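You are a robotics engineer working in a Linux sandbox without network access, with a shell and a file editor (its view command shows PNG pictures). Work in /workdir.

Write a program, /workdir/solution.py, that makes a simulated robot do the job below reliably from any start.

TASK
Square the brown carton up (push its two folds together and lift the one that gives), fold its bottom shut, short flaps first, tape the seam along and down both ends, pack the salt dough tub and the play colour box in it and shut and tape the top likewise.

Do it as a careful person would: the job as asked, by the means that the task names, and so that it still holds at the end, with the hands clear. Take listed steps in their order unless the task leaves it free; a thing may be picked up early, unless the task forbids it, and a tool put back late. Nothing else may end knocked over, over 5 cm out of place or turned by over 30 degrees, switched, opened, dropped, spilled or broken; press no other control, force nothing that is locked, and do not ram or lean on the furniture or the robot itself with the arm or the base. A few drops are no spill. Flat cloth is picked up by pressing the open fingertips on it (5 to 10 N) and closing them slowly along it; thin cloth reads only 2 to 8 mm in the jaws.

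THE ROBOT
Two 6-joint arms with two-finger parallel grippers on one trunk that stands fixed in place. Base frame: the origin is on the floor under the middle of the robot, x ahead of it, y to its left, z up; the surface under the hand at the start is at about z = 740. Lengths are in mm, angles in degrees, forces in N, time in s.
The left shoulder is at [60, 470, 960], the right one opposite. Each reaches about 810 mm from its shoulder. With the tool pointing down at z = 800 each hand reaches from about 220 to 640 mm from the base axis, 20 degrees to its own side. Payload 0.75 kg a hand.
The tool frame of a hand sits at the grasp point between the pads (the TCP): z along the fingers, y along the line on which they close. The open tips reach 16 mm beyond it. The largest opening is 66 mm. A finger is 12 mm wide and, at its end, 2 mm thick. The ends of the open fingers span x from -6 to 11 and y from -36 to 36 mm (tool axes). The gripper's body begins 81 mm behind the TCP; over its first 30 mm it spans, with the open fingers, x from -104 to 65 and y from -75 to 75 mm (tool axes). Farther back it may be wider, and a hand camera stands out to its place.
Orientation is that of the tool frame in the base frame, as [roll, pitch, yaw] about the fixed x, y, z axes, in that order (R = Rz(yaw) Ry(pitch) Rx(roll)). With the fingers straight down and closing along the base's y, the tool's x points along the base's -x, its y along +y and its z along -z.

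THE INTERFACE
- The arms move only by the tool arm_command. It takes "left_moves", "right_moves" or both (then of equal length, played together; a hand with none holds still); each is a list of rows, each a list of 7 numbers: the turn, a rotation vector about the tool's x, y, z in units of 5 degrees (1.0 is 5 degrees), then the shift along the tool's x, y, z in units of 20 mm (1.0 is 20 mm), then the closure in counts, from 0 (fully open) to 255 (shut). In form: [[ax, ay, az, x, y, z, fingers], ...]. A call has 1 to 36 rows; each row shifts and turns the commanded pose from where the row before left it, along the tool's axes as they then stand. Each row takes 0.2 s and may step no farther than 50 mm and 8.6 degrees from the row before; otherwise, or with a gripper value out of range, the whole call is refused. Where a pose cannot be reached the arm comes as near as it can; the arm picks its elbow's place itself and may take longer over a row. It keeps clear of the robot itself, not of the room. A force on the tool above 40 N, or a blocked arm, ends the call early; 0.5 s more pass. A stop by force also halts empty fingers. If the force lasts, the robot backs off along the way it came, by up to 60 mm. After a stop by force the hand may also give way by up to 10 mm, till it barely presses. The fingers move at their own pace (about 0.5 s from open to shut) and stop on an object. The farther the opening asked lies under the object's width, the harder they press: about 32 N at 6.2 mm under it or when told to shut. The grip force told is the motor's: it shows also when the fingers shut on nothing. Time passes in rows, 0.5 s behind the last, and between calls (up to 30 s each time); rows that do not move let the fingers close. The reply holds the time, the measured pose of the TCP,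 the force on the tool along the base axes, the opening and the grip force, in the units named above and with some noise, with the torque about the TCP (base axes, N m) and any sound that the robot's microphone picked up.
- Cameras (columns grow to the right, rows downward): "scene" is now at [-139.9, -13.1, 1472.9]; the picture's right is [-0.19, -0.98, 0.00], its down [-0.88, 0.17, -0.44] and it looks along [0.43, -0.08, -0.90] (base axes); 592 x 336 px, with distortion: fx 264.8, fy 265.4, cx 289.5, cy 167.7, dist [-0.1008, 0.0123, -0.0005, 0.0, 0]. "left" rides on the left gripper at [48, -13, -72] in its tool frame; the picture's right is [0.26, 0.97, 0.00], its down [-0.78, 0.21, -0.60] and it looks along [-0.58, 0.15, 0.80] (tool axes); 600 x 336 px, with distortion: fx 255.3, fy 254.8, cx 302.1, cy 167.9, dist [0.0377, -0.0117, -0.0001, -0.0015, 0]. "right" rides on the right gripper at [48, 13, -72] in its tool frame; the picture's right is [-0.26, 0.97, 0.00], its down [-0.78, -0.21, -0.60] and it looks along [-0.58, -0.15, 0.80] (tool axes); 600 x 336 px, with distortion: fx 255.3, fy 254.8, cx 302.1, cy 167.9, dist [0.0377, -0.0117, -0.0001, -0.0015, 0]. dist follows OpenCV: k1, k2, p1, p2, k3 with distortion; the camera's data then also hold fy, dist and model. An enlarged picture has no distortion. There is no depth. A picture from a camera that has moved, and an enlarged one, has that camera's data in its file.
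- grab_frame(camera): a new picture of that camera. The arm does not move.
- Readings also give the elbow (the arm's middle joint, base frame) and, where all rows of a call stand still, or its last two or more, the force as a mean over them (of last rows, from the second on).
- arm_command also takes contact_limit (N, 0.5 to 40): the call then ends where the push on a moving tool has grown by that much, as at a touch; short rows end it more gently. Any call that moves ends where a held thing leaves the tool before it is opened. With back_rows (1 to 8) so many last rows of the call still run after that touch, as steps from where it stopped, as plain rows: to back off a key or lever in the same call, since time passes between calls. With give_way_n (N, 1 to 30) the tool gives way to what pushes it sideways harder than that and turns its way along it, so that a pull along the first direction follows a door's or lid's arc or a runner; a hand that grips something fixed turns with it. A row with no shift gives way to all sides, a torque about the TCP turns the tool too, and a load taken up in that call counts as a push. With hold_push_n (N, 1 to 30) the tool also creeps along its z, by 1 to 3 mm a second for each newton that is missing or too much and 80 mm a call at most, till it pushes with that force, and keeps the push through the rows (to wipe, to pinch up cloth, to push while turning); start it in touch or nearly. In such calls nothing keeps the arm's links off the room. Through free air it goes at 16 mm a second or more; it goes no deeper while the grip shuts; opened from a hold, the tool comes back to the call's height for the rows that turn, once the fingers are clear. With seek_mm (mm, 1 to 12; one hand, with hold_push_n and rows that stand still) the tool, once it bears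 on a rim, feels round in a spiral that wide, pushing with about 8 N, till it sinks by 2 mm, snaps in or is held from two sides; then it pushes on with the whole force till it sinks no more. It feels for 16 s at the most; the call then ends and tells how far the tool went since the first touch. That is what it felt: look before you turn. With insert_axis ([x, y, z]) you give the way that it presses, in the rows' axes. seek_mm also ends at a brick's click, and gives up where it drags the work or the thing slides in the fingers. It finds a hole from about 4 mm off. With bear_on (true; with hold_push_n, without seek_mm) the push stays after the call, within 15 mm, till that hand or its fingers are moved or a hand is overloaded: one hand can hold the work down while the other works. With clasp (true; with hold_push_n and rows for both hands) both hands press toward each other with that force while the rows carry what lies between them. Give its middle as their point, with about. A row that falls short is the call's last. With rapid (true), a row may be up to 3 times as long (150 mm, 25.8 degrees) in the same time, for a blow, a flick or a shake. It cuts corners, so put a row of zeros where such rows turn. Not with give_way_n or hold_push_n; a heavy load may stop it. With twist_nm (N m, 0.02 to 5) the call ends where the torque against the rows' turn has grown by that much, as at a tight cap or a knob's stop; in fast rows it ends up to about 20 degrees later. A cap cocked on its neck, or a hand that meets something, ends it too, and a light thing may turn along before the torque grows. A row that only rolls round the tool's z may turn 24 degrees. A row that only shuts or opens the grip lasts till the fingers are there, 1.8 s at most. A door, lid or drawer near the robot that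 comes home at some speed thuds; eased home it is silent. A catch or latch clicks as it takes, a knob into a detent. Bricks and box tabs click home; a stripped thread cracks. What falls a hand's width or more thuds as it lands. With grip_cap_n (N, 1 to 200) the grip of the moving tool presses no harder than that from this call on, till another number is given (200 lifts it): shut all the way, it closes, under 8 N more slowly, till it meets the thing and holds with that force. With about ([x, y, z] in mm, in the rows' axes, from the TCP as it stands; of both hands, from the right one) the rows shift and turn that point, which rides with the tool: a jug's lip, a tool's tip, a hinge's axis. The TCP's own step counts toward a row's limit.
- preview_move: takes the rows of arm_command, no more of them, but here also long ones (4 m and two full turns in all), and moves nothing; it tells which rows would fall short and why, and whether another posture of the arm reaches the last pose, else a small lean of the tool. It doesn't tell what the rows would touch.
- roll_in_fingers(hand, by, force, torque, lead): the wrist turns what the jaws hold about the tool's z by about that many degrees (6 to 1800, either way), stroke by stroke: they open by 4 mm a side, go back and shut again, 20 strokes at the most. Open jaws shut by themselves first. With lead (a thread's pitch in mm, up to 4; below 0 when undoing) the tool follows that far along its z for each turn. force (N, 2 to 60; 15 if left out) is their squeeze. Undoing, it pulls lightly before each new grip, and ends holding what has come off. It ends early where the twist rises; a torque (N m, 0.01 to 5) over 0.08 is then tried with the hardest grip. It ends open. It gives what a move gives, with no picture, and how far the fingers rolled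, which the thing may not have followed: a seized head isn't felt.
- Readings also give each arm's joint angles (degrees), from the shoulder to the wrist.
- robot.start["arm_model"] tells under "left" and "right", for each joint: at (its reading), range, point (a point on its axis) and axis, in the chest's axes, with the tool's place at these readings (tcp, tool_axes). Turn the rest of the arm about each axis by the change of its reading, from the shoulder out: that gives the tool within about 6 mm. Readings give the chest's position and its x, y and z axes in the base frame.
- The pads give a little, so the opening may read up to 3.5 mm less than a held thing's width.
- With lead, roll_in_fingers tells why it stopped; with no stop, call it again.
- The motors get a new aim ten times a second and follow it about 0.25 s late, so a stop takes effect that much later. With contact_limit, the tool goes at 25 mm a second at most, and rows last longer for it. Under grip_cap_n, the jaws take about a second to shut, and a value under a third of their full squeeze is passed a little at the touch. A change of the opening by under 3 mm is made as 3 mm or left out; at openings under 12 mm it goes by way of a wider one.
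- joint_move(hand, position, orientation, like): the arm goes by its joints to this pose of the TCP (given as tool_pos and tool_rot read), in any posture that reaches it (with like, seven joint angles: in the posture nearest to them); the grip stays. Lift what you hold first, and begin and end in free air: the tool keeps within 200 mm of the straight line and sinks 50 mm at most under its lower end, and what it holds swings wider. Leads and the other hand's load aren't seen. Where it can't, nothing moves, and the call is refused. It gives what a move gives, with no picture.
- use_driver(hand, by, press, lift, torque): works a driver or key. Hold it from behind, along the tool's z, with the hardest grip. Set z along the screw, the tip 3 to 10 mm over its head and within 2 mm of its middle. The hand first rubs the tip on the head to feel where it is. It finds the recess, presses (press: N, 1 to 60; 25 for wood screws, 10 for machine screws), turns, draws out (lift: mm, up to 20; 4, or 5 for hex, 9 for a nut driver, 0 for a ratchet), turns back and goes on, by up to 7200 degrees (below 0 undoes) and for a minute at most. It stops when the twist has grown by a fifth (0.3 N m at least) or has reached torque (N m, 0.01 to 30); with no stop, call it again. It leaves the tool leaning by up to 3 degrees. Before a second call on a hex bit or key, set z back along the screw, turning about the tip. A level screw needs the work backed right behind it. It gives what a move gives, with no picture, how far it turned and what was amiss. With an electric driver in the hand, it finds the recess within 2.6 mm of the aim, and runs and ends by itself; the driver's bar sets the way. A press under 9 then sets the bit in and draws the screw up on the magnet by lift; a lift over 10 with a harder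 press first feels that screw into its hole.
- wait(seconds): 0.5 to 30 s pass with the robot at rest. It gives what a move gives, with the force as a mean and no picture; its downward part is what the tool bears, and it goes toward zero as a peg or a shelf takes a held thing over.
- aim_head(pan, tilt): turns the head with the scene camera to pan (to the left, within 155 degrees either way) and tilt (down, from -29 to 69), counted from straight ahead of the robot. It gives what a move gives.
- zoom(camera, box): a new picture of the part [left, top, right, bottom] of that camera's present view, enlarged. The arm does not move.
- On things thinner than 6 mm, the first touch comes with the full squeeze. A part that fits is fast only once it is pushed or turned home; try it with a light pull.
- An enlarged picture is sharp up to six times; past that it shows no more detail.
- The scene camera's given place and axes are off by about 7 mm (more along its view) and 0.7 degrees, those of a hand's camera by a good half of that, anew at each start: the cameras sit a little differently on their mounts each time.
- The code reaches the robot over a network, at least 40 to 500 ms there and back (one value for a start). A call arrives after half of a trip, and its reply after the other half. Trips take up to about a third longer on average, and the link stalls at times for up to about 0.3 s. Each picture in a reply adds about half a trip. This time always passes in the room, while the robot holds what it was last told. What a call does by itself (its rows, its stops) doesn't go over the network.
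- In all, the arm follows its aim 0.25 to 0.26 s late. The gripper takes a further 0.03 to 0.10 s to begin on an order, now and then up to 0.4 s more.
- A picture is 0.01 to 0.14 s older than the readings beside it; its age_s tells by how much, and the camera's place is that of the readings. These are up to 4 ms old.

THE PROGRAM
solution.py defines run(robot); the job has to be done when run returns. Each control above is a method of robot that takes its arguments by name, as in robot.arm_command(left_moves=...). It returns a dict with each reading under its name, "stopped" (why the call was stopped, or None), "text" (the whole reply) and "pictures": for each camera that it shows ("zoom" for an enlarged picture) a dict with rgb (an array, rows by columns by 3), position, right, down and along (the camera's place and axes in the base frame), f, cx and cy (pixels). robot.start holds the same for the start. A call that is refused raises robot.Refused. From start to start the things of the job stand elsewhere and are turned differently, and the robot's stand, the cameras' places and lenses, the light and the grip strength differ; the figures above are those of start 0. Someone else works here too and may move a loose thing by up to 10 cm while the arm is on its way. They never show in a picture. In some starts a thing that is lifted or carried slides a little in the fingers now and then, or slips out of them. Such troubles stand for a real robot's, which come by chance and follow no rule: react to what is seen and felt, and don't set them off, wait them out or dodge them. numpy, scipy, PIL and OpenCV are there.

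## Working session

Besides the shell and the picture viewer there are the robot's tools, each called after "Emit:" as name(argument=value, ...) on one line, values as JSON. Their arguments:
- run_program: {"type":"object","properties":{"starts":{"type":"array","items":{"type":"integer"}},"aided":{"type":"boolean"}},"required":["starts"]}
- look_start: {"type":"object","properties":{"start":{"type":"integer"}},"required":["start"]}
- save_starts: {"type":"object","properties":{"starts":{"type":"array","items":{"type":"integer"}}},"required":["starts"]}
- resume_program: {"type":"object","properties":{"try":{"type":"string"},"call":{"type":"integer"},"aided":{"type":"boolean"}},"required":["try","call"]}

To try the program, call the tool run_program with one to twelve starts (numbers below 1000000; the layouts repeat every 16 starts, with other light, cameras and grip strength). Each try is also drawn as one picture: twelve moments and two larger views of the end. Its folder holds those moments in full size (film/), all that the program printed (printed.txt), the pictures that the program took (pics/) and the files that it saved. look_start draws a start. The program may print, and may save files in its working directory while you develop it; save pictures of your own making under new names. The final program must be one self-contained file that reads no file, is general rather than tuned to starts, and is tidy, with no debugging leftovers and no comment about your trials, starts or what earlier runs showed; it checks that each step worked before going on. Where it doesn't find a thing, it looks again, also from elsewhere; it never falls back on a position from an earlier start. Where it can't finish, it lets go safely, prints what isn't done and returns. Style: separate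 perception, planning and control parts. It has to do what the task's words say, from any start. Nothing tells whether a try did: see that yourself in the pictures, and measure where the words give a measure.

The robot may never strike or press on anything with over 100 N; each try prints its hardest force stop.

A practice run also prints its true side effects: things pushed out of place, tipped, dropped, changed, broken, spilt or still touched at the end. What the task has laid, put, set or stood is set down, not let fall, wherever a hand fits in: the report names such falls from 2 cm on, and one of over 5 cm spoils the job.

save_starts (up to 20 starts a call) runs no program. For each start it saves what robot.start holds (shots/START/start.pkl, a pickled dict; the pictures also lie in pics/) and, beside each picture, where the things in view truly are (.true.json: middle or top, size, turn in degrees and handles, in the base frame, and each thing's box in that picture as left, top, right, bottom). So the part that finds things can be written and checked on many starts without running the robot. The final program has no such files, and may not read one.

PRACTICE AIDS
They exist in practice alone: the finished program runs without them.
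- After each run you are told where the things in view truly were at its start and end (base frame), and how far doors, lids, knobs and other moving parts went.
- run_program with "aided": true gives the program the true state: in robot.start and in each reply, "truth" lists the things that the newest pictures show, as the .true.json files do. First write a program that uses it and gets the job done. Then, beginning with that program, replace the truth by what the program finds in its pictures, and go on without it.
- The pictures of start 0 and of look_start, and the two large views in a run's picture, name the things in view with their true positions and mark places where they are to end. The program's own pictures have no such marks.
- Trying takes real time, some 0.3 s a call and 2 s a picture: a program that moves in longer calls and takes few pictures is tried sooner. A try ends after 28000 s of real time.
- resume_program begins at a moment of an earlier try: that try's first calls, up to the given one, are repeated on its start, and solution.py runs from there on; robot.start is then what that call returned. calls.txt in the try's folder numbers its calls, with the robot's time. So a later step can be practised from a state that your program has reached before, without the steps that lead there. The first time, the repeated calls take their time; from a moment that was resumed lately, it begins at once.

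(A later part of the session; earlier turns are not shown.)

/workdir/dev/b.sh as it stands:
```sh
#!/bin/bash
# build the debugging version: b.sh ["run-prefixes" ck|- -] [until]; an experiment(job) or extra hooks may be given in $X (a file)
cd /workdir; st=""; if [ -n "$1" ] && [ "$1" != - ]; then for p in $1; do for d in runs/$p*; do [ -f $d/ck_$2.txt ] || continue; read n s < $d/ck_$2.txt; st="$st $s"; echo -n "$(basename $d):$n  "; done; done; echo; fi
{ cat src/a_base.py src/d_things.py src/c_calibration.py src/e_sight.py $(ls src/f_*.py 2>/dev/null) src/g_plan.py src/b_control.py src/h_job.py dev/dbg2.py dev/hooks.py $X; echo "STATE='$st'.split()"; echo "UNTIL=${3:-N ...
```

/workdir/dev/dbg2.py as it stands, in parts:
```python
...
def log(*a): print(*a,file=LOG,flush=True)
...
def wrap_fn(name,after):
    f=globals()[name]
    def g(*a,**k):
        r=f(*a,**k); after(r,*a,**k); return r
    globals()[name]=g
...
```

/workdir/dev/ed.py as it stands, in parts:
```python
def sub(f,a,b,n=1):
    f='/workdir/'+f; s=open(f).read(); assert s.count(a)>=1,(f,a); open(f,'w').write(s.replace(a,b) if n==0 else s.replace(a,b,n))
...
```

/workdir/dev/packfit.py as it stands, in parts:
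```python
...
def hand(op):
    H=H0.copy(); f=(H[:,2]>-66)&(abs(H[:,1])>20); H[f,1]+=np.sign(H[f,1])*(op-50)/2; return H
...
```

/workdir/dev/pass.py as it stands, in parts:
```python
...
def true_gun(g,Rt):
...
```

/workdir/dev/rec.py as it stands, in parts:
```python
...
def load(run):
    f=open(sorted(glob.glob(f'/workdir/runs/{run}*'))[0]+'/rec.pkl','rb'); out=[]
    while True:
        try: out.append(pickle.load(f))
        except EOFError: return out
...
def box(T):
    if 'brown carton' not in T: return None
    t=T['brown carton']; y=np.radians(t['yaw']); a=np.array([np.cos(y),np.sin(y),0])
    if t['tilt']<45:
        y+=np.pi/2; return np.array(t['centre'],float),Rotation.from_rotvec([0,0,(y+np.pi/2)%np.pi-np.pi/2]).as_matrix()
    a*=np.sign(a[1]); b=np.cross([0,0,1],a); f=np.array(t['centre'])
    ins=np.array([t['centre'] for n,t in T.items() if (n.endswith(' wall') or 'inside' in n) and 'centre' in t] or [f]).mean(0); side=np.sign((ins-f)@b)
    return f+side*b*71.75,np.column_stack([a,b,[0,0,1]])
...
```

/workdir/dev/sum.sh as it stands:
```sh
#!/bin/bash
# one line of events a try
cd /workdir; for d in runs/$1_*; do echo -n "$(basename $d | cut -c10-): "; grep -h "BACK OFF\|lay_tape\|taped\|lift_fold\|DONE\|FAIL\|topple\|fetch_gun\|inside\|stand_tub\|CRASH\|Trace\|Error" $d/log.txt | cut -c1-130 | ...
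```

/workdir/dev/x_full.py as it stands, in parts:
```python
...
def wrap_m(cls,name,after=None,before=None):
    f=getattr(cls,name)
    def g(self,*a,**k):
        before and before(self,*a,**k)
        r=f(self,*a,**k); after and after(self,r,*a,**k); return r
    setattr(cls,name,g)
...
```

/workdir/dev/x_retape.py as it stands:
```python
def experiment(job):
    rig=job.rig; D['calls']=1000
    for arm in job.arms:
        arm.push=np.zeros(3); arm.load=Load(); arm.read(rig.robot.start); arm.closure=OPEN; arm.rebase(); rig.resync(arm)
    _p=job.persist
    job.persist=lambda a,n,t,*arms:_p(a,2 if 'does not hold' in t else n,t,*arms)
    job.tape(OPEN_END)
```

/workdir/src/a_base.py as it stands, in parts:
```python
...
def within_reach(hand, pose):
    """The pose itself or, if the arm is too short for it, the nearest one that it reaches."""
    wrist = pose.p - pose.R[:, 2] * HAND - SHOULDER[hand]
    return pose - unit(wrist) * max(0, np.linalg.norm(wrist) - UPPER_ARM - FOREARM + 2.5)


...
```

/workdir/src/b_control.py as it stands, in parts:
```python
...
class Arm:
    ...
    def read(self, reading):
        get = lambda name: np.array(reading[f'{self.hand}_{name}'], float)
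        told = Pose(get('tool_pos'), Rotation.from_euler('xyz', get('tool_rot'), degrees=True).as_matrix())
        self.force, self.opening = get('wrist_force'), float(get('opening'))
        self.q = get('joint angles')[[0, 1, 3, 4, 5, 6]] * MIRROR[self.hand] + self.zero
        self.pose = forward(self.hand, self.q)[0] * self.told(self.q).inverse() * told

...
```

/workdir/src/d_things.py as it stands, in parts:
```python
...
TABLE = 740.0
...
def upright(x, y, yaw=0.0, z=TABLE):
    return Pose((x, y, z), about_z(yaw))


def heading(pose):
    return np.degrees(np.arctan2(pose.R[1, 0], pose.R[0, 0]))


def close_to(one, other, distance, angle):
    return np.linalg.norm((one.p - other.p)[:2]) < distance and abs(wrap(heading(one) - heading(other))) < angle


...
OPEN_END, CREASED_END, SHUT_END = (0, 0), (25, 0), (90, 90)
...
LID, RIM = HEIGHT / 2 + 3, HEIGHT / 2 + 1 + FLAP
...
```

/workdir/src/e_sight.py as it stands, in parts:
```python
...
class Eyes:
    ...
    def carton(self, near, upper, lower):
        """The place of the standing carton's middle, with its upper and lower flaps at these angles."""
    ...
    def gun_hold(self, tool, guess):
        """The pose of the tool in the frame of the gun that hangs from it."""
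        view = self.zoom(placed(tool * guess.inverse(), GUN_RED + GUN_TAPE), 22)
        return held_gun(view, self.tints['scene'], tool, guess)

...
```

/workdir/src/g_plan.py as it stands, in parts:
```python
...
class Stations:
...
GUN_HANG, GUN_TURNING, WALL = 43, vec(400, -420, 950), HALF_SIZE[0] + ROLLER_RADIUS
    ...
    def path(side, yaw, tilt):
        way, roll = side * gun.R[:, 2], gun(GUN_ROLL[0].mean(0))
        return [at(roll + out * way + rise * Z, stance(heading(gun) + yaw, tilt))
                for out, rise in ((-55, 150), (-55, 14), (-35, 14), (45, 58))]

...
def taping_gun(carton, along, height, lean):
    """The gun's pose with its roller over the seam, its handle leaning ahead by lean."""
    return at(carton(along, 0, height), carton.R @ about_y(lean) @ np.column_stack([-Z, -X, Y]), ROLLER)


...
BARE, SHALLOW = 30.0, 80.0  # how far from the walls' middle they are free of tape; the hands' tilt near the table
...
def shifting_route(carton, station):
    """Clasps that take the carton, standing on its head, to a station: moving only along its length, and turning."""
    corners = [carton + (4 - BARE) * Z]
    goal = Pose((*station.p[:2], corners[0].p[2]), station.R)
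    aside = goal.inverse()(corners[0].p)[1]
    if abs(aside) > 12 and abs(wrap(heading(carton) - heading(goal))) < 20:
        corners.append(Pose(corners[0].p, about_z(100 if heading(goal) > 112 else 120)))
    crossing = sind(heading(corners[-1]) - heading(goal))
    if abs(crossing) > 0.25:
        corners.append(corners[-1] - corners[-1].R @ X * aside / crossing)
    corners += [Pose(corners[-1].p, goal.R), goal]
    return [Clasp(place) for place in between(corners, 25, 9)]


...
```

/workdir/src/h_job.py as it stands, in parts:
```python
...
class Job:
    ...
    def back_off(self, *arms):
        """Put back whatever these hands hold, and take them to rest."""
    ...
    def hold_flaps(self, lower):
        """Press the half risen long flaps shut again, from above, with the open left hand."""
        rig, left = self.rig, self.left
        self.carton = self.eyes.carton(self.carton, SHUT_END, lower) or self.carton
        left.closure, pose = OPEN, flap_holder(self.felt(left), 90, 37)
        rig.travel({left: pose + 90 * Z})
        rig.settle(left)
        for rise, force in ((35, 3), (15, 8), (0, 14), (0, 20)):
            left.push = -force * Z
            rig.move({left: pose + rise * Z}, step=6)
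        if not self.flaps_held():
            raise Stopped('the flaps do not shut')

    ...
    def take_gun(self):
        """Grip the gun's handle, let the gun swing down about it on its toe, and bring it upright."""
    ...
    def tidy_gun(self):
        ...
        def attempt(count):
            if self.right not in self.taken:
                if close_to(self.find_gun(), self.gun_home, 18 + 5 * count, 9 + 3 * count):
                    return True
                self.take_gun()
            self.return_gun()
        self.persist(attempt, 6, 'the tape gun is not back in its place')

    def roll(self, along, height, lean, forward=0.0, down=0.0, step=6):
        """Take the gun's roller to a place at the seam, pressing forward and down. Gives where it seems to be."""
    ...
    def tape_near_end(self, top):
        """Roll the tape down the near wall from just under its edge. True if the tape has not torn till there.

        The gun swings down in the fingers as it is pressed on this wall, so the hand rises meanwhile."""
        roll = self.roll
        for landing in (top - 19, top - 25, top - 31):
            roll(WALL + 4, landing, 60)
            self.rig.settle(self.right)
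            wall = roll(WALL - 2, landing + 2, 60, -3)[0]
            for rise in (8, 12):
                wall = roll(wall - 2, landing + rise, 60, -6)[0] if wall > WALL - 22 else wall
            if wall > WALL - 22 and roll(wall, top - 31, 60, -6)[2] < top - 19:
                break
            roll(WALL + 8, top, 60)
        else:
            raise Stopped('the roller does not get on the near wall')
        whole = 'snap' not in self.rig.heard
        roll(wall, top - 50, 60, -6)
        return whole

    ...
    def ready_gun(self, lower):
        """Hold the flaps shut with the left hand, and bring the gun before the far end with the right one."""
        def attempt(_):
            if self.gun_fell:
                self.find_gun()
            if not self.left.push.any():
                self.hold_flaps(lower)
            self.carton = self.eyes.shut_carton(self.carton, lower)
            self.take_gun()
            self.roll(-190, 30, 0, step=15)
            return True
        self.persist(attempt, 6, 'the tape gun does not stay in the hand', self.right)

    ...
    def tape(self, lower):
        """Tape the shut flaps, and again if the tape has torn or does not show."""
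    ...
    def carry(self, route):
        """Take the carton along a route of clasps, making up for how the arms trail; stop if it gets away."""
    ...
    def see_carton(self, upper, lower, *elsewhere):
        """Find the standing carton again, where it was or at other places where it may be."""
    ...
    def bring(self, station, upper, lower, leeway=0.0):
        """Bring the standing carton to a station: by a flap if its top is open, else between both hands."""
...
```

```bash
cd /workdir && grep -h "REACH" runs/159_*/log.txt runs/150_*/log.txt | awk '{split($3,a,":"); k=$2" "a[1]; n[k]++; if($4>m[k])m[k]=$4} END{for(k in n)print k,n[k],m[k]}'; grep -n "def within_reach" -A16 src/a_base.py; grep -n "def joint_margin" -A8 src/a_base.py; sed -n '/^def gun_hold/,/^def end_viewpoint/p' src/g_plan.py | tail -32; sed -n '/^def flap_holder/,/^GUN_HANG/p' src/g_plan.py; grep -n "BARE" src/*.py | head -2
cat > /tmp/t.py <<'EOF'
import os; os.chdir('/tmp')
exec(''.join(open('/workdir/'+f).read() for f in 'src/a_base.py src/d_things.py src/c_calibration.py src/e_sight.py src/g_plan.py'.split()))
for z in (RIM,LID):
  for x in (328,350,380):
    print('x',x,'z',z)
    for y in (-135,-115,-100,-85):
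        row=[]
        for yaw in (120,125,129,132,135,140,145,150):
            c=upright(x,y,yaw,TABLE+z); p=taping_gun(c,WALL+4,LID-9,60)*gun_hold(47)
            row.append('%3.0f'%np.linalg.norm(within_reach('right',p).p-p.p))
        print('  y',y,*row)
EOF
python3 /tmp/t.py
```

```text
right tape_near_end 3 25
right show_gun 2 39
left rest 5 5
right roll 4 23
left leave_flap 5 5
left drag 1 4
168:def within_reach(hand, pose):
169-    """The pose itself or, if the arm is too short for it, the nearest one that it reaches."""
170-    wrist = pose.p - pose.R[:, 2] * HAND - SHOULDER[hand]
171-    return pose - unit(wrist) * max(0, np.linalg.norm(wrist) - UPPER_ARM - FOREARM + 2.5)
172-
173-
174-def joint_margin(hand, pose, near=None):
175-    """Degrees left to the nearest joint limit or to the stretched elbow; below zero if out of reach."""
176-    q = inverse(hand, pose, near)
177-    if q is None:
178-        return -99.0
179-    return min((q - JOINT_LOW).min(), (JOINT_HIGH - q).min(), q[2] - ELBOW_BEND - 8)
180-
181-
182-def yielding(hand, q, push, twist=np.zeros(3)):
183-    """How far each joint trails its command: by load, when the tool exerts push and twist (N m), and by friction."""
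184-    pose, axes, points = forward(hand, q)
174:def joint_margin(hand, pose, near=None):
175-    """Degrees left to the nearest joint limit or to the stretched elbow; below zero if out of reach."""
176-    q = inverse(hand, pose, near)
177-    if q is None:
178-        return -99.0
179-    return min((q - JOINT_LOW).min(), (JOINT_HIGH - q).min(), q[2] - ELBOW_BEND - 8)
180-
181-
182-def yielding(hand, q, push, twist=np.zeros(3)):
    return path(*max(product((-1, 1), range(0, 360, 30), (0, 20, 40)), key=merit))


def upended(place, angle):
    """Where the end of the gun's handle is when the gun has been swung up about its toe."""
    lying = place + GUN_MIDDLE * Z
    return lying.turned(lying.R @ Y * angle, lying(GUN_TOE))(GUN_TAIL)


def fetching(room, gun, home):
    """The hand's poses that upend a fallen gun by the end of its handle, and those that lay it down at home."""
    def paths(spin, tilt, skew):
        place, goal, last = under(gun), home * upright(0, 0, skew, 0), spin + 180 * (gun.R[2, 2] < 0)
        rising = [at(upended(place, angle), stance(heading(gun) + spin, tilt * (1 - angle / 90)))
                  for angle in range(0, 91, 15)]
        sinking = [at(upended(goal, angle), stance(heading(goal) + last, 0.55 * angle * cosd(last)))
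                   for angle in range(70, -1, -10)]
        return rising, sinking

    def merit(choice):
        rising, sinking = paths(*choice)
        ease = room.ease('right', [rising[0], rising[0] + HOVER] + sinking, 50)
        return min(ease, 12) - 0.05 * abs(choice[1]) - 0.05 * abs(choice[2])
    return paths(*max(product((0, 180), (0, 20, -20, 35, -35, 50, -50), (0, 35, -35)), key=merit))


def taping_gun(carton, along, height, lean):
    """The gun's pose with its roller over the seam, its handle leaning ahead by lean."""
    return at(carton(along, 0, height), carton.R @ about_y(lean) @ np.column_stack([-Z, -X, Y]), ROLLER)


def end_viewpoint(carton, hand):
def flap_holder(carton, angle, reach):
    """The open left hand with its outer finger on the long flap at -y; at 90, its inner one is on the other flap."""
    return at(carton(long_flap(-1, angle, reach, 66)[0]), leaning(carton, 30, 0, -Y), INNER * (0, 1, 1))


# How far the gun hangs down from the fingers, where it is turned in the air, and where its roller meets an end wall.
GUN_HANG, GUN_TURNING, WALL = 43, vec(400, -420, 950), HALF_SIZE[0] + ROLLER_RADIUS
src/g_plan.py:420:BARE, SHALLOW = 30.0, 80.0  # how far from the walls' middle they are free of tape; the hands' tilt near the table
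src/g_plan.py:449:    corners = [carton + (4 - BARE) * Z]
x 328 z 119.0
  y -135  31   5   0   0   0   0   0   0
  y -115  51  25   3   0   0   0   0   0
  y -100  65  39  17   1   0   0   0   0
  y -85  80  54  32  15   0   0   0   0
x 350 z 119.0
  y -135  29   3   0   0   0   0   0   0
  y -115  49  22   0   0   0   0   0   0
  y -100  64  37  14   0   0   0   0   0
  y -85  78  51  29  11   0   0   0   0
x 380 z 119.0
  y -135  29   1   0   0   0   0   0   0
  y -115  48  20   0   0   0   0   0   0
  y -100  63  35  11   0   0   0   0   0
  y -85  77  49  26   8   0   0   0   0
x 328 z 51.0
  y -135  19   0   0   0   0   0   0   0
  y -115  39  13   0   0   0   0   0   0
  y -100  54  27   5   0   0   0   0   0
  y -85  69  42  20   3   0   0   0   0
x 350 z 51.0
  y -135  18   0   0   0   0   0   0   0
  y -115  37  10   0   0   0   0   0   0
  y -100  52  25   2   0   0   0   0   0
  y -85  67  40  17   0   0   0   0   0
x 380 z 51.0
  y -135  17   0   0   0   0   0   0   0
  y -115  36   8   0   0   0   0   0   0
  y -100  51  23   0   0   0   0   0   0
  y -85  66  38  14   0   0   0   0   0
```

```bash
cd /workdir && grep "REACH right \(roll\|tape\)" runs/159_*/log.txt runs/150_*/log.txt; sed -n 125,146p runs/159_start403/log.txt | grep -v "heard\|see " | cut -c1-140; python3 dev/pass.py 159_start403 660 672 | cut -c1-140;  grep -h "held tip" runs/159_*/log.txt runs/150_*/log.txt | sed 's/[][]/ /g' | awk '{print int($3/5)*5, int($7/3)*3}' | sort -n | uniq -c | tr '\n' ';'; grep -n "^def gun_hold" -A6 src/g_plan.py
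```

```text
runs/150_start253/log.txt:   REACH right roll:2099 4
runs/150_start253/log.txt:   REACH right tape_near_end:2175 25
runs/150_start253/log.txt:   REACH right roll:2099 23
runs/150_start253/log.txt:   REACH right tape_near_end:2175 23
runs/150_start253/log.txt:   REACH right roll:2099 21
runs/150_start253/log.txt:   REACH right tape_near_end:2175 22
runs/150_start253/log.txt:   REACH right roll:2099 20
   613 topple_gun true [ 532. -433.  769.] y36 t0 h769
   621 fit carton [ 328.8 -108.5  133.8    0.8] ('true', array([ 333.5, -105.9,  790. ,  133. ]))
   627 fit carton [ 324.6 -107.5  138.1    2.4] ('true', array([ 333.5, -105.9,  790. ,  133. ]))
   held tip[-53. -18.  -5.] beta 51 play -0 twist -0
   G true tip[-44. -18.  -4.] beta 46 play -0 twist -0 op 21.7 q [  9.  -0. 109.   0.  72. -35.]
   687 BACK OFF ('tape_near_end:2269', ('the roller does not get on the near wall',))
   T back [ 334 -106  790  133]  t90
   REACH right show_gun:2146 4
660 aim-30,54/8 p2,-12 est-28,-3,54 Fz4 M-0.1 o21.7 true-22,0,62/8 side-1 skew2 roll1 b49  
663 aim5,54/8 p2,-12 est6,-4,54 Fz3 M-0.1 o21.7 true10,0,62/8 side-1 skew0 roll1 b49  rip 
664 aim45,54/14 p2,-13 est46,-3,54 Fz4 M-0.3 o21.7 true52,0,62/13 side-1 skew1 roll1 b49  rip 
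665 aim76,54/26 p1,-13 est74,-4,52 Fz3 M-0.5 o21.7 true75,0,61/27 side-1 skew1 roll1 b49  rip, 
666 aim74,52/44 p1,-9 est77,-5,51 Fz1 M-0.4 o21.7 true81,-1,61/45 side-1 skew2 roll0 b49  
667 aim74,52/58 p1,-8 est78,-4,50 Fz1 M-0.5 o21.8 true84,0,60/58 side-1 skew2 roll-1 b49  
668 aim84,52/58 p1,-9 est86,-3,50 Fz0 M-0.6 o21.8 true90,2,61/59 side-2 skew3 roll-1 b49  rip 
669 aim93,52/58 p1,-9 est96,-3,48 Fz1 M-0.4 o21.8 true102,2,59/59 side-2 skew2 roll-1 b49  
670 aim102,52/58 p1,-8 est111,3,37 Fz-3 M0.5 o21.7 true120,5,42/56 side-1 skew2 roll-0 b50  
671 aim120,33/60 p0,0 est120,0,31 Fz-4 M0.6 o21.7 true129,2,37/59 side-1 skew1 roll1 b50  
      1 -100 54;      1 -65 54;      2 -55 48;      2 -55 57;      3 -50 51;      1 -50 54;      7 -50 57;      3 -50 60;      4 -50 63;      2 -50 66;      1 -50 69;      9 -45 45;     17 -45 48;      9 -45 51;     12 -45 54;     10 -45 57;      4 -45 60;      4 -45 63;      4 -40 45;      3 -40 48;      3 -40 51;      1 -40 57;329:def gun_hold(hang):
330-    """The tool's pose in the gun's frame when the gun hangs down from the fingers by this angle."""
331-    return at(GUN_HANDLE, about_y(-hang) @ about_z(180) @ DOWN)
332-
333-
334-def gun_raised(grip, angle, held=GUN_HANDLE):
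335-    """The hand's pose when it has raised the gun's handle by angle, the gun's toe staying on the table."""
```

```bash
cd /workdir && python3 dev/pass.py 159_start403 672 688 | cut -c1-140; python3 dev/rec.py 159_start403 660 687 lc | cut -c1-120;  grep "held tip" runs/150_start253/log.txt; dev/sum.sh 150 | grep ^253 | cut -c1-600
```

```text
672 aim120,33/60 p0,0 est119,0,34 Fz-6 M0.5 o21.7 true128,3,40/60 side-1 skew1 roll1 b49  
673 aim114,35/60 p-3,0 est105,-3,34 Fz-6 M0.3 o21.7 true115,1,39/60 side-2 skew1 roll2 b49  
674 aim103,41/60 p-6,0 est98,0,41 Fz-6 M0.6 o22.1 true115,0,38/57 side-1 skew-0 roll2 b50  rip 
675 aim96,45/60 p-6,0 est93,0,44 Fz-6 M0.7 o22.5 true115,-3,35/55 side1 skew-3 roll3 b52  
676 aim124,52/60 p0,0 est123,1,51 Fz-4 M0.6 o22.5 true145,-1,42/54 side0 skew-2 roll2 b51  
677 aim120,27/60 p0,0 est121,-1,26 Fz-6 M0.2 o22.5 true143,-4,17/54 side1 skew-2 roll1 b52  
681 aim114,29/60 p-3,0 est102,-3,29 Fz-7 M0.3 o22.5 true124,-6,20/55 side-0 skew-1 roll2 b51  
682 aim100,35/60 p-6,0 est93,-2,35 Fz-7 M0.9 o22.5 true115,-7,26/55 side0 skew-2 roll2 b52  rip 
683 aim124,52/60 p0,0 est123,1,53 Fz-5 M0.5 o22.5 true145,-1,44/54 side1 skew-2 roll2 b52  
684 aim120,21/60 p0,0 est119,-1,20 Fz-6 M0.2 o22.5 true142,-4,11/54 side1 skew-2 roll1 b52  
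685 aim114,23/60 p-3,0 est101,-3,24 Fz-6 M0.2 o22.5 true122,-7,16/55 side-0 skew-1 roll2 b51  
686 aim99,29/60 p-6,0 est93,-2,28 Fz-7 M1.0 o22.5 true115,-7,19/54 side1 skew-2 roll2 b52  
687 aim124,52/60 p0,0 est124,1,53 Fz-5 M0.5 o22.5 true145,-1,44/54 side0 skew-2 roll2 b51  
660 make_way:2236 B334,-106,790,133? L5,-50,66 e-1,-1,1 F11,0,1
   held tip[-50. -18.  -5.] beta 67 play -0 twist -0
   held tip[-54. -18.  -5.] beta 70 play -0 twist -0
   held tip[-49. -18.  -5.] beta 54 play -0 twist -0
   held tip[-54. -18.  -5.] beta 67 play -0 twist -0
   held tip[-48. -18.  -5.] beta 54 play -0 twist -0
   held tip[-53. -18.  -5.] beta 64 play -0 twist -0
253: 148 LF 2 6.1 -> up;320 BACK OFF ('tape_near_end:2183', ('the roller does not get on the near wall',));404 LT True;seam 0.356;near 0.385;far 0.349;seam 0.016;in True;in True;714 LT True;seam 0.346;near 0.276;far 0.352;DONE 1443.6;
```

```bash
cd /workdir && cat > dev/nearwall.py <<'EOF'
"""estimated x of the roller in the three pushes on the near wall, with its true x and height at the last"""
import sys; sys.path.insert(0,'/workdir/dev')
src=open('/workdir/dev/pass.py').read().split("run,a,b=")[0]; exec(src)
import os
rows=[]
for d in sorted(d for p in sys.argv[1:] for d in glob.glob(f'/workdir/runs/{p}_*')):
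    if not os.path.exists(d+'/rec.pkl'): continue
    T={}; cur=None
    for r in load(os.path.basename(d)):
        if 'brown carton' in r['truth']: T={k:v for k,v in T.items() if 'carton' not in k or 'flap' in k}
        T.update(r['truth'])
        if r['name']!='arm_command' or not r['hold'] or not any(s.startswith('tape_near_end') for s in r['stack']): continue
        p0,R0=r['carton']; m=r['arms']['right']; hp,hR=r['hold']; K=R0.T@(m['p']+m['R']@hR.T@(np.array([141.5,-50.5,0])-hp)-p0)
        push=round((R0.T@m['push'])[0])
        if push==-3: cur=[os.path.basename(d),r['n'],[],None]; rows.append(cur)
        if push<0 and cur and len(cur[2])<3:
            cur[2].append(round(K[0])); g=r['truth'].get('red tape gun')
            if g:
                c,R=true_gun(g,m['R']); bp,bR=box(T); cur[3]=(bR.T@(c+R@np.array([141.5,-50.5,0])-bp)).round()[::2]
on=[r for r in rows if r[3] is not None and r[3][0]>110 and r[3][1]<52]; off=[r for r in rows if not any(r is o for o in on)]
print('on wall',len(on),'last est:',sorted(r[2][-1] for r in on))
for r in off: print(r)
EOF
python3 dev/nearwall.py 146 147 148 149 150 153 159 162 2>&1 | cut -c1-700
```

```text
on wall 94 last est: [93, 93, 93, 94, 94, 95, 95, 95, 95, 95, 96, 96, 96, 96, 96, 96, 97, 97, 97, 97, 97, 97, 97, 97, 98, 98, 98, 98, 98, 98, 98, 98, 99, 99, 99, 99, 99, 100, 100, 100, 100, 100, 100, 100, 100, 100, 100, 100, 100, 100, 100, 101, 101, 101, 101, 101, 101, 101, 101, 101, 101, 101, 101, 101, 101, 102, 102, 102, 102, 102, 102, 102, 103, 103, 103, 103, 103, 103, 103, 103, 104, 104, 104, 104, 105, 105, 105, 105, 105, 106, 106, 108, 109, 110]
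['148_start209', 685, [109, 103, 80], array([85., 60.])]
['148_start215', 606, [115, 110, 105], array([110.,  53.])]
['150_start246', 289, [111, 107, 100], array([107.,  56.])]
['150_start250', 640, [114, 108, 103], array([108.,  54.])]
['150_start253', 307, [89], array([77., 60.])]
['150_start253', 313, [93], array([82., 59.])]
['150_start253', 319, [93], array([74., 61.])]
['159_start404', 578, [112, 106, 83], array([86., 61.])]
```

```bash
cd /workdir && cat > /tmp/e1.py <<'EOF'
import sys; sys.path.insert(0,'/workdir/dev')
from ed import *
sub('src/h_job.py','WALL - 22','WALL - 27',0)
sub('src/g_plan.py','''def end_viewpoint(carton, hand):
''','''def taping_shortfall(carton, hold):
    """By how much the right arm is too short to take the gun, held so, round the carton's near end."""
    pose = taping_gun(carton, WALL + 4, LID - 9, 60) * hold
    return np.linalg.norm(within_reach('right', pose).p - pose.p)


def end_viewpoint(carton, hand):
''')
sub('src/g_plan.py','''    """Clasps that take the carton, standing on its head, to a station: moving only along its length, and turning."""
    corners = [carton + (4 - BARE) * Z]
''','''    """Clasps that take the standing carton to a station: moving only along its length, and turning."""
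    corners = [carton + max(4 - BARE, TABLE + 42 - carton.p[2]) * Z]
''')
sub('src/h_job.py','''        """Press the half risen long flaps shut again, from above, with the open left hand."""
        rig, left = self.rig, self.left
        self.carton = self.eyes.carton(self.carton, SHUT_END, lower) or self.carton
''','''        """Press the half risen long flaps shut again with the open left hand, where the gun reaches both ends."""
        rig, left, station = self.rig, self.left, self.stations.taping
        self.carton = self.eyes.carton(self.carton, SHUT_END, lower) or self.carton
        if taping_shortfall(self.carton, gun_hold(GUN_HANG + 10)) > 0 or not close_to(self.carton, station, 40, 15):
            self.bring(station * upright(0, 0, 5, 0), SHUT_END, lower)
''')
sub('src/h_job.py','''        """Hold the flaps shut with the left hand, and bring the gun before the far end with the right one."""
        def attempt(_):
''','''        """Hold the flaps shut with the left hand, and bring the gun before the far end with the right one."""
        def attempt(count):
''')
sub('src/h_job.py','''            self.take_gun()
            self.roll(-190, 30, 0, step=15)
''','''            self.take_gun()
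            if taping_shortfall(self.carton, self.hold) > 8 + 5 * count:
                return self.back_off(*self.arms)
            self.roll(-190, 30, 0, step=15)
''')
EOF
python3 /tmp/e1.py
cat > /tmp/t.py <<'EOF'
import os; os.chdir('/tmp')
exec(''.join(open('/workdir/'+f).read() for f in 'src/a_base.py src/d_things.py src/c_calibration.py src/e_sight.py src/g_plan.py'.split()))
for z in (RIM,LID):
  for hang in (47,53,60,67):
    print('hang',hang,'z',z,end=': ')
    for y in (-115,-105):
        print('  y',y,*['%3.0f'%taping_shortfall(upright(340,y,yaw,TABLE+z),gun_hold(hang)) for yaw in (129,132,135,138,141,145)],end='')
    print()
EOF
python3 /tmp/t.py; sed -i 's/_p(a,2 if/_p(a,3 if/' dev/x_retape.py; cat >> dev/x_full.py <<'EOF'
wrap_m(Job,'carry',after=lambda self,r,route:(log('  ',D['calls'],'carried to',route[-1].middle.p,round(heading(route[-1].middle))),carton('carried')))
wrap_fn('taping_shortfall',lambda r,c,h:r>0 and log('  ',D['calls'],'shortfall',round(r)))
EOF
X="dev/x_full.py dev/x_retape.py" dev/b.sh "162_start1007" 7
```

```text
hang 47 z 119.0:   y -115   1   0   0   0   0   0  y -105  11   0   0   0   0   0
hang 53 z 119.0:   y -115  22   5   0   0   0   0  y -105  32  15   0   0   0   0
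hang 60 z 119.0:   y -115  45  29  12   0   0   0  y -105  55  39  22   5   0   0
hang 67 z 119.0:   y -115  68  52  35  18   1   0  y -105  77  61  45  28  11   0
hang 47 z 51.0:   y -115   0   0   0   0   0   0  y -105   0   0   0   0   0   0
hang 53 z 51.0:   y -115   9   0   0   0   0   0  y -105  19   2   0   0   0   0
hang 60 z 51.0:   y -115  32  15   0   0   0   0  y -105  42  25   8   0   0   0
hang 67 z 51.0:   y -115  54  38  21   4   0   0  y -105  64  48  31  14   0   0
162_start1007:259  
```

Emit:
resume_program(try="161_start1007", call=317, aided=true)

```text
start 1007: the program ran to its end; ended at 749 s after 111 calls; force stops 0; side effects: none; picture: runs/164_start1007/film.png
truly, at the start (base frame, mm): salt dough tub middle [492.0, 74.0, 771.0], turned 126.0 degrees; brown carton inside top [471.0, -101.0, 813.0], turned -101.0 degrees; play colour box middle [373.0, 150.0, 765.0], turned -126.0 degrees; pivot pin middle [493.0, 695.0, 780.0], turned 90.0 degrees; pin block middle [493.0, 695.0, 762.0], turned -90.0 degrees; press lever middle [506.0, 775.0, 756.0], turned -86.0 degrees; catch dish middle [378.0, 690.0, 751.0], turned 90.0 degrees; press stand middle [536.0, 565.0, 837.0], turned -90.0 degrees; brown carton back bottom flap middle [404.0, -230.0, 751.0], turned to 0.0 degrees (shut 90.0, open 0.0); brown carton front bottom flap middle [430.0, -93.0, 742.0], turned to 0.0 degrees (shut 90.0, open 0.0); brown carton left bottom flap middle [439.0, -64.0, 748.0], turned to 0.0 degrees (shut 90.0, open 0.0); brown carton back wall middle [486.0, -246.0, 751.0], turned to 178.0 degrees (shut 90.0, open 0.0); brown carton left wall middle [518.0, -79.0, 748.0], turned to 2.0 degrees (shut 90.0, open 0.0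); lever knob middle [483.0, 440.0, 757.0], turned 90.0 degrees; star die middle [388.0, 440.0, 747.0], turned 90.0 degrees; press barrel middle [588.0, 435.0, 775.0], turned 90.0 degrees
truly, at the end (base frame, mm): brown carton middle [325.0, -168.0, 859.0], turned -39.0 degrees; salt dough tub middle [356.0, 273.0, 771.0], turned 87.0 degrees; brown carton inside top [370.0, -112.0, 901.0], turned -39.0 degrees; play colour box middle [468.0, 248.0, 765.0], turned -45.0 degrees; noodle die middle [378.0, 350.0, 747.0], turned 90.0 degrees; brown carton front bottom flap middle [347.0, -140.0, 907.0], turned to 90.3 degrees (shut 90.0, open 0.0); star die middle [388.0, 440.0, 747.0], turned 90.0 degrees; brown carton right bottom flap middle [424.0, -154.0, 903.0], turned to 90.5 degrees (shut 90.0, open 0.0); brown carton right wall middle [451.0, -178.0, 859.0], turned to 88.2 degrees (shut 90.0, open 0.0); pin cap middle [473.0, 350.0, 749.0], turned 90.0 degrees; red tape gun middle [482.0, -431.0, 769.0], turned 17.0 degrees; lever knob middle [483.0, 440.0, 757.0], turned 90.0 degrees; brown carton front top flap middle [325.0, -167.0, 775.0], turned to 1.1 degrees (shut 90.0, open 0.0); brown carton back bottom flap middle [396.0, -87.0, 907.0], turned to 90.3 degrees (shut 90.0, open 0.0); brown carton right top flap middle [450.0, -177.0, 779.0], turned to 1.2 degrees (shut 90.0, open 0.0); press piston middle [578.0, 345.0, 777.0], turned 90.0 degrees
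truly, parts that move: brown carton back bottom flap turns from 90 (shut) to 0 (open) degrees: 0 at the start, 0 to 90.4 on the way, 90.3 at the end; brown carton front bottom flap turns from 90 (shut) to 0 (open) degrees: 0 at the start, 0 to 90.4 on the way, 90.3 at the end; brown carton left bottom flap turns from 90 (shut) to 0 (open) degrees: 0 at the start, 0 to 90.1 on the way, 90 at the end; brown carton back wall turns from 90 (shut) to 0 (open) degrees: 178 at the start, 91.7 to 178 on the way, 91.8 at the end; brown carton left wall turns from 90 (shut) to 0 (open) degrees: 2 at the start, 2 to 88.3 on the way, 88.2 at the end; brown carton right bottom flap turns from 90 (shut) to 0 (open) degrees: 90.6 at the start, 90.5 to 90.6 on the way, 90.5 at the end; brown carton right top flap turns from 90 (shut) to 0 (open) degrees: 1.3 at the start, 1.2 to 1.3 on the way, 1.2 at the end; brown carton front top flap turns from 90 (shut) to 0 (open) degrees: -0 at the start, -0 to 2 on the way, 1.1 at the end
```

```bash
cd /workdir && dev/sum.sh 164; grep "carried\|shortfall" runs/164*/log.txt; cat > dev/x_askew.py <<'EOF'
def experiment(job):
    lower=SHUT_END if job.carton.p[2]<820 else OPEN_END
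    rng=np.random.default_rng(int(job.stamp*10))
    job.back_off(job.left)
    for k in range(3):
        st=job.stations.taping
        wrong=upright(st.p[0]+rng.uniform(0,25),st.p[1]+rng.uniform(-25,50),[118,155,124][k])
        job.see_carton(SHUT_END,lower); job.carry(shifting_route(job.carton,wrong)); job.see_carton(SHUT_END,lower,wrong); log('== askew'); carton('askew')
        if k<2: job.hold_flaps(lower); carton('held'); job.back_off(job.left)
    job.tape(lower)
EOF
X="dev/x_full.py dev/x_askew.py" dev/b.sh "159_start409 159_start401 159_start408" 13
```

```text
1007: 1091 LT True;seam 0.372;near 0.414;far 0.227;DONE 748.5;

   1003 shortfall 49
   1021 carried to [ 368. -115.  833.] 140
   T carried [ 371 -111  859  142] bbf=53 fbf=52 t90
159_start409:619  159_start401:542  159_start408:519  
```

Emit:
resume_program(try="159_start409", call=619, aided=true)

```text
start 409: the program ran to its end; ended at 1227 s after 209 calls; force stops 0; side effects: none; picture: runs/165_start409/film.png
truly, at the start (base frame, mm): brown carton middle [283.0, -87.0, 742.0], turned -88.0 degrees; salt dough tub middle [347.0, 111.0, 771.0], turned 157.0 degrees; brown carton inside top [241.0, -89.0, 813.0], turned -88.0 degrees; play colour box middle [456.0, 36.0, 765.0], turned -143.0 degrees; brown carton back top flap middle [372.0, -224.0, 751.0], turned to 0.0 degrees (shut 90.0, open 0.0); brown carton back wall middle [289.0, -227.0, 751.0], turned to 178.0 degrees (shut 90.0, open 0.0); brown carton front top flap middle [367.0, -84.0, 742.0], turned to 0.0 degrees (shut 90.0, open 0.0); brown carton left top flap middle [362.0, -54.0, 748.0], turned to 0.0 degrees (shut 90.0, open 0.0); brown carton left wall middle [282.0, -57.0, 748.0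], turned to 2.0 degrees (shut 90.0, open 0.0); pin cap middle [373.0, 250.0, 749.0], turned 90.0 degrees; noodle die middle [278.0, 250.0, 747.0], turned 90.0 degrees; press piston middle [478.0, 245.0, 777.0], turned 90.0 degrees; brown carton back bottom flap middle [205.0, -230.0, 751.0], turned to 0.0 degrees (shut 90.0, open 0.0); brown carton left bottom flap middle [202.0, -60.0, 748.0], turned to 0.0 degrees (shut 90.0, open 0.0); carton leaflet middle [645.0, -233.0, 873.0], turned -90.0 degrees; lever knob middle [383.0, 340.0, 757.0], turned 90.0 degrees
truly, at the end (base frame, mm): brown carton middle [380.0, -90.0, 790.0], turned -41.0 degrees; salt dough tub middle [298.0, -81.0, 779.0], turned 4.0 degrees; play colour box middle [347.0, -138.0, 769.0], turned 47.0 degrees; lever knob middle [383.0, 340.0, 757.0], turned 90.0 degrees; star die middle [288.0, 340.0, 747.0], turned 90.0 degrees; brown carton back top flap middle [307.0, -179.0, 860.0], turned to 52.6 degrees (shut 90.0, open 0.0); pin cap middle [374.0, 254.0, 749.0], turned 87.0 degrees; press barrel middle [488.0, 335.0, 775.0], turned 90.0 degrees; noodle die middle [278.0, 250.0, 747.0], turned 90.0 degrees; press stand middle [435.0, 465.0, 837.0], turned -90.0 degrees; brown carton right top flap middle [384.0, -189.0, 836.0], turned to 87.9 degrees (shut 90.0, open 0.0); press piston middle [478.0, 245.0, 777.0], turned 90.0 degrees; brown carton right wall middle [411.0, -212.0, 790.0], turned to 88.7 degrees (shut 90.0, open 0.0); brown carton back wall middle [288.0, -200.0, 791.0], turned to 91.3 degrees (shut 90.0, open 0.0); brown carton front top flap middle [362.0, -111.0, 861.0], turned to 51.1 degrees (shut 90.0, open 0.0); pivot pin middle [393.0, 595.0, 780.0], turned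 90.0 degrees
truly, parts that move: brown carton back top flap turns from 90 (shut) to 0 (open) degrees: 0 at the start, -1.5 to 90.3 on the way, 52.6 at the end; brown carton back wall turns from 90 (shut) to 0 (open) degrees: 178 at the start, 45 to 178 on the way, 91.3 at the end; brown carton front top flap turns from 90 (shut) to 0 (open) degrees: 0 at the start, -2.2 to 90.3 on the way, 51.1 at the end; brown carton left top flap turns from 90 (shut) to 0 (open) degrees: 0 at the start, -0.8 to 90.6 on the way, 87.8 at the end; brown carton left wall turns from 90 (shut) to 0 (open) degrees: 2 at the start, 2 to 135 on the way, 88.7 at the end; brown carton back bottom flap turns from 90 (shut) to 0 (open) degrees: 0 at the start, -9.9 to 90.4 on the way, 90 at the end; brown carton left bottom flap turns from 90 (shut) to 0 (open) degrees: 0 at the start, -1.4 to 99.7 on the way, 89.7 at the end; brown carton right top flap turns from 90 (shut) to 0 (open) degrees: 88.2 at the start, 87.9 to 88.2 on the way, 87.9 at the end
```

Emit:
resume_program(try="159_start401", call=542, aided=true)

```text
start 401: the program ran to its end; ended at 1491 s after 231 calls; force stops 0; side effects: none; picture: runs/166_start401/film.png
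truly, at the start (base frame, mm): brown carton middle [351.0, -128.0, 742.0], turned -100.0 degrees; salt dough tub middle [336.0, 49.0, 771.0], turned 167.0 degrees; brown carton inside top [309.0, -121.0, 813.0], turned -100.0 degrees; play colour box middle [486.0, 142.0, 765.0], turned 160.0 degrees; brown carton back top flap middle [409.0, -281.0, 751.0], turned to 0.0 degrees (shut 90.0, open 0.0); brown carton back wall middle [326.0, -266.0, 751.0], turned to 178.0 degrees (shut 90.0, open 0.0); brown carton back bottom flap middle [244.0, -251.0, 751.0], turned to 0.0 degrees (shut 90.0, open 0.0); brown carton front top flap middle [433.0, -143.0, 742.0], turned to 0.0 degrees (shut 90.0, open 0.0); red tape gun middle [416.0, -473.0, 769.0], turned 14.0 degrees; brown carton left top flap middle [435.0, -113.0, 748.0], turned to 0.0 degrees (shut 90.0, open 0.0); carton leaflet middle [599.0, -149.0, 873.0], turned -92.0 degrees; brown carton left wall middle [356.0, -99.0, 748.0], turned to 2.0 degrees (shut 90.0, open 0.0); brown carton front bottom flap middle [268.0, -114.0, 742.0], turned to 0.0 degrees (shut 90.0, open 0.0); brown carton left bottom flap middle [277.0, -85.0, 748.0], turned to 0.0 degrees (shut 90.0, open 0.0); noodle die middle [278.0, 300.0, 747.0], turned 90.0 degrees; pin cap middle [373.0, 300.0, 749.0], turned 90.0 degrees
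truly, at the end (base frame, mm): brown carton middle [349.0, -65.0, 790.0], turned -57.0 degrees; salt dough tub middle [269.0, -44.0, 779.0], turned -124.0 degrees; play colour box middle [307.0, -105.0, 771.0], turned 27.0 degrees; brown carton right wall middle [345.0, -192.0, 790.0], turned to 87.7 degrees (shut 90.0, open 0.0); brown carton right top flap middle [325.0, -163.0, 835.0], turned to 88.6 degrees (shut 90.0, open 0.0); brown carton left wall middle [235.0, -21.0, 790.0], turned to 87.7 degrees (shut 90.0, open 0.0); brown carton left top flap middle [255.0, -50.0, 835.0], turned to 88.5 degrees (shut 90.0, open 0.0); brown carton right bottom flap middle [325.0, -163.0, 746.0], turned to 89.7 degrees (shut 90.0, open 0.0); brown carton left bottom flap middle [255.0, -50.0, 746.0], turned to 89.6 degrees (shut 90.0, open 0.0); brown carton back top flap middle [255.0, -132.0, 860.0], turned to 52.8 degrees (shut 90.0, open 0.0); brown carton front top flap middle [326.0, -80.0, 860.0], turned to 51.9 degrees (shut 90.0, open 0.0); brown carton back wall middle [231.0, -147.0, 790.0], turned to 92.3 degrees (shut 90.0, open 0.0); brown carton front bottom flap middle [319.0, -85.0, 742.0], turned to 89.8 degrees (shut 90.0, open 0.0); red tape gun middle [422.0, -467.0, 769.0], turned 13.0 degrees; carton leaflet middle [624.0, -151.0, 873.0], turned -87.0 degrees; noodle die middle [278.0, 300.0, 747.0], turned 90.0 degrees
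truly, parts that move: brown carton back top flap turns from 90 (shut) to 0 (open) degrees: 0 at the start, -0.9 to 90.4 on the way, 52.8 at the end; brown carton back wall turns from 90 (shut) to 0 (open) degrees: 178 at the start, 45 to 178 on the way, 92.3 at the end; brown carton back bottom flap turns from 90 (shut) to 0 (open) degrees: 0 at the start, -11.1 to 90.4 on the way, 90 at the end; brown carton front top flap turns from 90 (shut) to 0 (open) degrees: 0 at the start, -2 to 90.3 on the way, 51.9 at the end; brown carton left top flap turns from 90 (shut) to 0 (open) degrees: 0 at the start, -0.6 to 92 on the way, 88.5 at the end; brown carton left wall turns from 90 (shut) to 0 (open) degrees: 2 at the start, 2 to 135 on the way, 87.7 at the end; brown carton front bottom flap turns from 90 (shut) to 0 (open) degrees: 0 at the start, -0.6 to 90.5 on the way, 89.8 at the end; brown carton left bottom flap turns from 90 (shut) to 0 (open) degrees: 0 at the start, -0.6 to 102.2 on the way, 89.6 at the end
```

```bash
cd /workdir && for r in 165 166; do echo == $r; grep -v "heard\|see " runs/${r}_*/log.txt | cut -c1-170 | head -44; done
```

```text
== 165
   619 BACK OFF None
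   T back [ 348 -119  790  134]  t90
   624 fit carton [ 341.2 -120.5  135.2   -0.1] ('true', array([ 348.5, -116.9,  790. ,  133. ]))
   654 carried to [370.1 -88.7 782. ] 118
   T carried [ 339 -110  790  117] btf=53 ftf=51 t90
   655 fit carton [ 328.8 -110.6  116.8    1.5] ('true', array([ 339.1, -109.6,  790. ,  117. ]))
== askew
   T askew [ 339 -110  790  117] btf=53 ftf=51 t90
   656 fit carton [ 328.8 -110.6  117.     0.6] ('true', array([ 339.1, -109.6,  790. ,  117. ]))
   REACH right hold_flaps:2053 78
   656 shortfall 78
   657 fit carton [ 328.8 -111.1  116.6    1.1] ('true', array([ 339.1, -109.6,  790. ,  117. ]))
   678 carried to [ 350. -115.  782.] 140
   T carried [382 -82 790 141] btf=53 ftf=51 t90
   679 fit carton [375.5 -83.9 143.6   1. ] ('true', array([381.8, -81.8, 790. , 141. ]))
   706 carried to [ 350. -115.  782.] 140
   T carried [ 324 -150  790  138] btf=53 ftf=51 t90
   707 fit carton [ 317.4 -152.6  139.     0.5] ('true', array([ 324. , -150.3,  790. ,  138. ]))
   ! 709 clasp:2352 left hand out of reach, approached as far as the arm can: row 4 (row 4: the arm would meet the robot's body; short by 9.0 mm and 0
   ! 710 clasp:2352 left hand out of reach, approached as far as the arm can: row 1 (row 1: the arm would meet the robot's body; short by 12.0 mm and 
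   ! 712 clasp:2352 left hand out of reach, approached as far as the arm can: row 7 (row 7: the arm would meet the robot's body; short by 4.0 mm and 0
   ! 713 clasp:2352 left hand out of reach, approached as far as the arm can: row 3 (row 3: the arm would meet the robot's body; short by 4.0 mm and 0
   ! 727 clasp:2352 left hand out of reach, approached as far as the arm can: row 1 (row 1: the arm would meet the robot's body; short by 6.0 mm and 3
   ! 728 clasp:2352 left hand out of reach, approached as far as the arm can: row 3 (row 3: the arm would meet the robot's body; short by 10.0 mm and 
   738 carried to [ 350. -115.  782.] 140
   T carried [ 335 -138  790  139] btf=53 ftf=51 t90
   739 fit carton [ 328.4 -140.4  140.2    0.8] ('true', array([ 334.9, -138.2,  790. ,  139. ]))
   ! 741 clasp:2352 left hand out of reach, approached as far as the arm can: row 5 (row 5: the arm would meet the robot's body; short by 3.0 mm and 0
   ! 742 clasp:2352 left hand out of reach, approached as far as the arm can: row 1 (row 1: the arm would meet the robot's body; short by 19.0 mm and 
   767 carried to [ 350. -115.  782.] 140
   T carried [ 327 -151  790  140] btf=53 ftf=51 t90
   768 fit carton [ 320.5 -152.7  141.5    0.9] ('true', array([ 326.9, -151. ,  790. ,  140. ]))
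   ! 770 clasp:2352 left hand out of reach, approached as far as the arm can: row 4 (row 4: the arm would meet the robot's body; short by 6.0 mm and 0
   ! 771 clasp:2352 left hand out of reach, approached as far as the arm can: row 1 (row 1: the arm would meet the robot's body; short by 14.0 mm and 
   ! 773 clasp:2352 left hand out of reach, approached as far as the arm can: row 8 (row 8: the arm would meet the robot's body; short by 3.0 mm and 0
   ! 774 clasp:2352 left hand out of reach, approached as far as the arm can: row 3 (row 3: the arm would meet the robot's body; short by 3.0 mm and 0
   ! 787 clasp:2352 left hand out of reach, approached as far as the arm can: row 2 (row 2: the arm would meet the robot's body; short by 7.0 mm and 3
   ! 788 clasp:2352 left hand out of reach, approached as far as the arm can: row 3 (row 3: the arm would meet the robot's body; short by 8.0 mm and 3
   798 carried to [ 350. -115.  782.] 140
   T carried [ 336 -140  790  139] btf=53 ftf=51 t90
   799 fit carton [ 328.7 -142.5  139.7    0.5] ('true', array([ 335.9, -140.2,  790. ,  139. ]))
   ! 802 clasp:2352 left hand out of reach, approached as far as the arm can: row 1 (row 1: the arm would meet the robot's body; short by 17.0 mm and 
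   827 carried to [ 350. -115.  782.] 140
   T carried [ 333 -144  790  139] btf=53 ftf=51 t90
== 166
   542 BACK OFF None
   T back [ 325 -117  790  134]  t90
   547 fit carton [ 320.5 -120.9  135.4    0.3] ('true', array([ 325.4, -116.8,  790. ,  134. ]))
   ! 549 clasp:2352 left hand out of reach, approached as far as the arm can: row 4 (row 4: the arm would meet the robot's body; short by 7.0 mm and 0
   ! 550 clasp:2352 left hand out of reach, approached as far as the arm can: row 1 (row 1: the arm would meet the robot's body; short by 10.0 mm and 
   ! 552 clasp:2352 left hand out of reach, approached as far as the arm can: row 6 (row 6: the arm would meet the robot's body; short by 4.0 mm and 0
   ! 553 clasp:2352 left hand out of reach, approached as far as the arm can: row 2 (row 2: the arm would meet the robot's body; short by 4.0 mm and 0
   575 carried to [336.5 -88.8 782. ] 118
   T carried [ 308 -105  790  116] btf=53 ftf=52 t90
   576 fit carton [ 298.7 -108.5  115.8    0.6] ('true', array([ 307.5, -105.5,  790. ,  116. ]))
== askew
   T askew [ 308 -105  790  116] btf=53 ftf=52 t90
   577 fit carton [ 298.5 -108.   116.1    0.1] ('true', array([ 307.5, -105.5,  790. ,  116. ]))
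   REACH right hold_flaps:2053 87
   577 shortfall 87
   578 fit carton [ 298.8 -108.8  115.4    0.4] ('true', array([ 307.5, -105.5,  790. ,  116. ]))
   ! 581 clasp:2352 left hand out of reach, approached as far as the arm can: row 1 (row 1: the arm would meet the robot's body; short by 4.0 mm and 0
   ! 587 clasp:2352 left hand out of reach, approached as far as the arm can: row 2 (row 2: the arm would meet the robot's body; short by 7.0 mm and 0
   ! 589 clasp:2352 left hand out of reach, approached as far as the arm can: row 1 (row 1: the arm would meet the robot's body; short by 10.0 mm and 
   589 BACK OFF ('clasp:2352', ('a hand fell short of its aim',))
   T back [301 -71 790 123] btf=53 ftf=52 t90
   596 fit carton [292.8 -73.9 123.3   0.3] ('true', array([299.8, -70.1, 790. , 123. ]))
   ! 598 clasp:2352 left hand out of reach, approached as far as the arm can: row 4 (row 4: the arm would meet the robot's body; short by 17.0 mm and 
   ! 599 clasp:2352 left hand out of reach, approached as far as the arm can: row 1 (row 1: the arm would meet the robot's body; short by 23.0 mm and 
   599 BACK OFF ('clasp:2352', ('a hand fell short of its aim',))
   T back [300 -70 790 123] btf=53 ftf=52 t90
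   606 fit carton [292.4 -73.2 123.1   1. ] ('true', array([299.8, -70.1, 790. , 123. ]))
   ! 608 clasp:2352 left hand out of reach, approached as far as the arm can: row 4 (row 4: the arm would meet the robot's body; short by 14.0 mm and 
   ! 609 clasp:2352 left hand out of reach, approached as far as the arm can: row 1 (row 1: the arm would meet the robot's body; short by 18.0 mm and 
   ! 612 clasp:2352 left hand out of reach, approached as far as the arm can: row 6 (row 6: the arm would meet the robot's body; short by 4.0 mm and 0
   ! 613 clasp:2352 left hand out of reach, approached as far as the arm can: row 4 (row 4: the arm would meet the robot's body; short by 3.0 mm and 0
   ! 614 clasp:2352 left hand out of reach, approached as far as the arm can: row 3 (row 3: the arm would meet the robot's body; short by 4.0 mm and 0
   ! 617 clasp:2352 left hand out of reach, approached as far as the arm can: row 2 (row 2: the arm would meet the robot's body; short by 5.0 mm and 2
   ! 618 clasp:2352 left hand out of reach, approached as far as the arm can: row 3 (row 3: the arm would meet the robot's body; short by 7.0 mm and 2
   ! 619 clasp:2352 left hand out of reach, approached as far as the arm can: row 2 (row 2: the arm would meet the robot's body; short by 6.0 mm and 1
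   ! 620 clasp:2352 left hand out of reach, approached as far as the arm can: row 1 (row 1: the arm would meet the robot's body; short by 11.0 mm and 
   626 carried to [ 328. -115.  782.] 140
   T carried [341 -88 790 138] btf=53 ftf=52 t90
   627 fit carton [334.7 -91.1 138.6   0.7] ('true', array([341. , -88.3, 790. , 138. ]))
   T held [341 -89 790 138]  t90
   632 BACK OFF ('clasp:2352', ('a hand fell short of its aim',))
   T back [341 -89 790 138]  t90
   637 fit carton [335.  -92.1 138.5  -0.7] ('true', array([341. , -88.3, 790. , 138. ]))
   ! 640 clasp:2352 left hand out of reach, approached as far as the arm can: row 2 (row 2: the arm would meet the robot's body; short by 4.0 mm and 0
```

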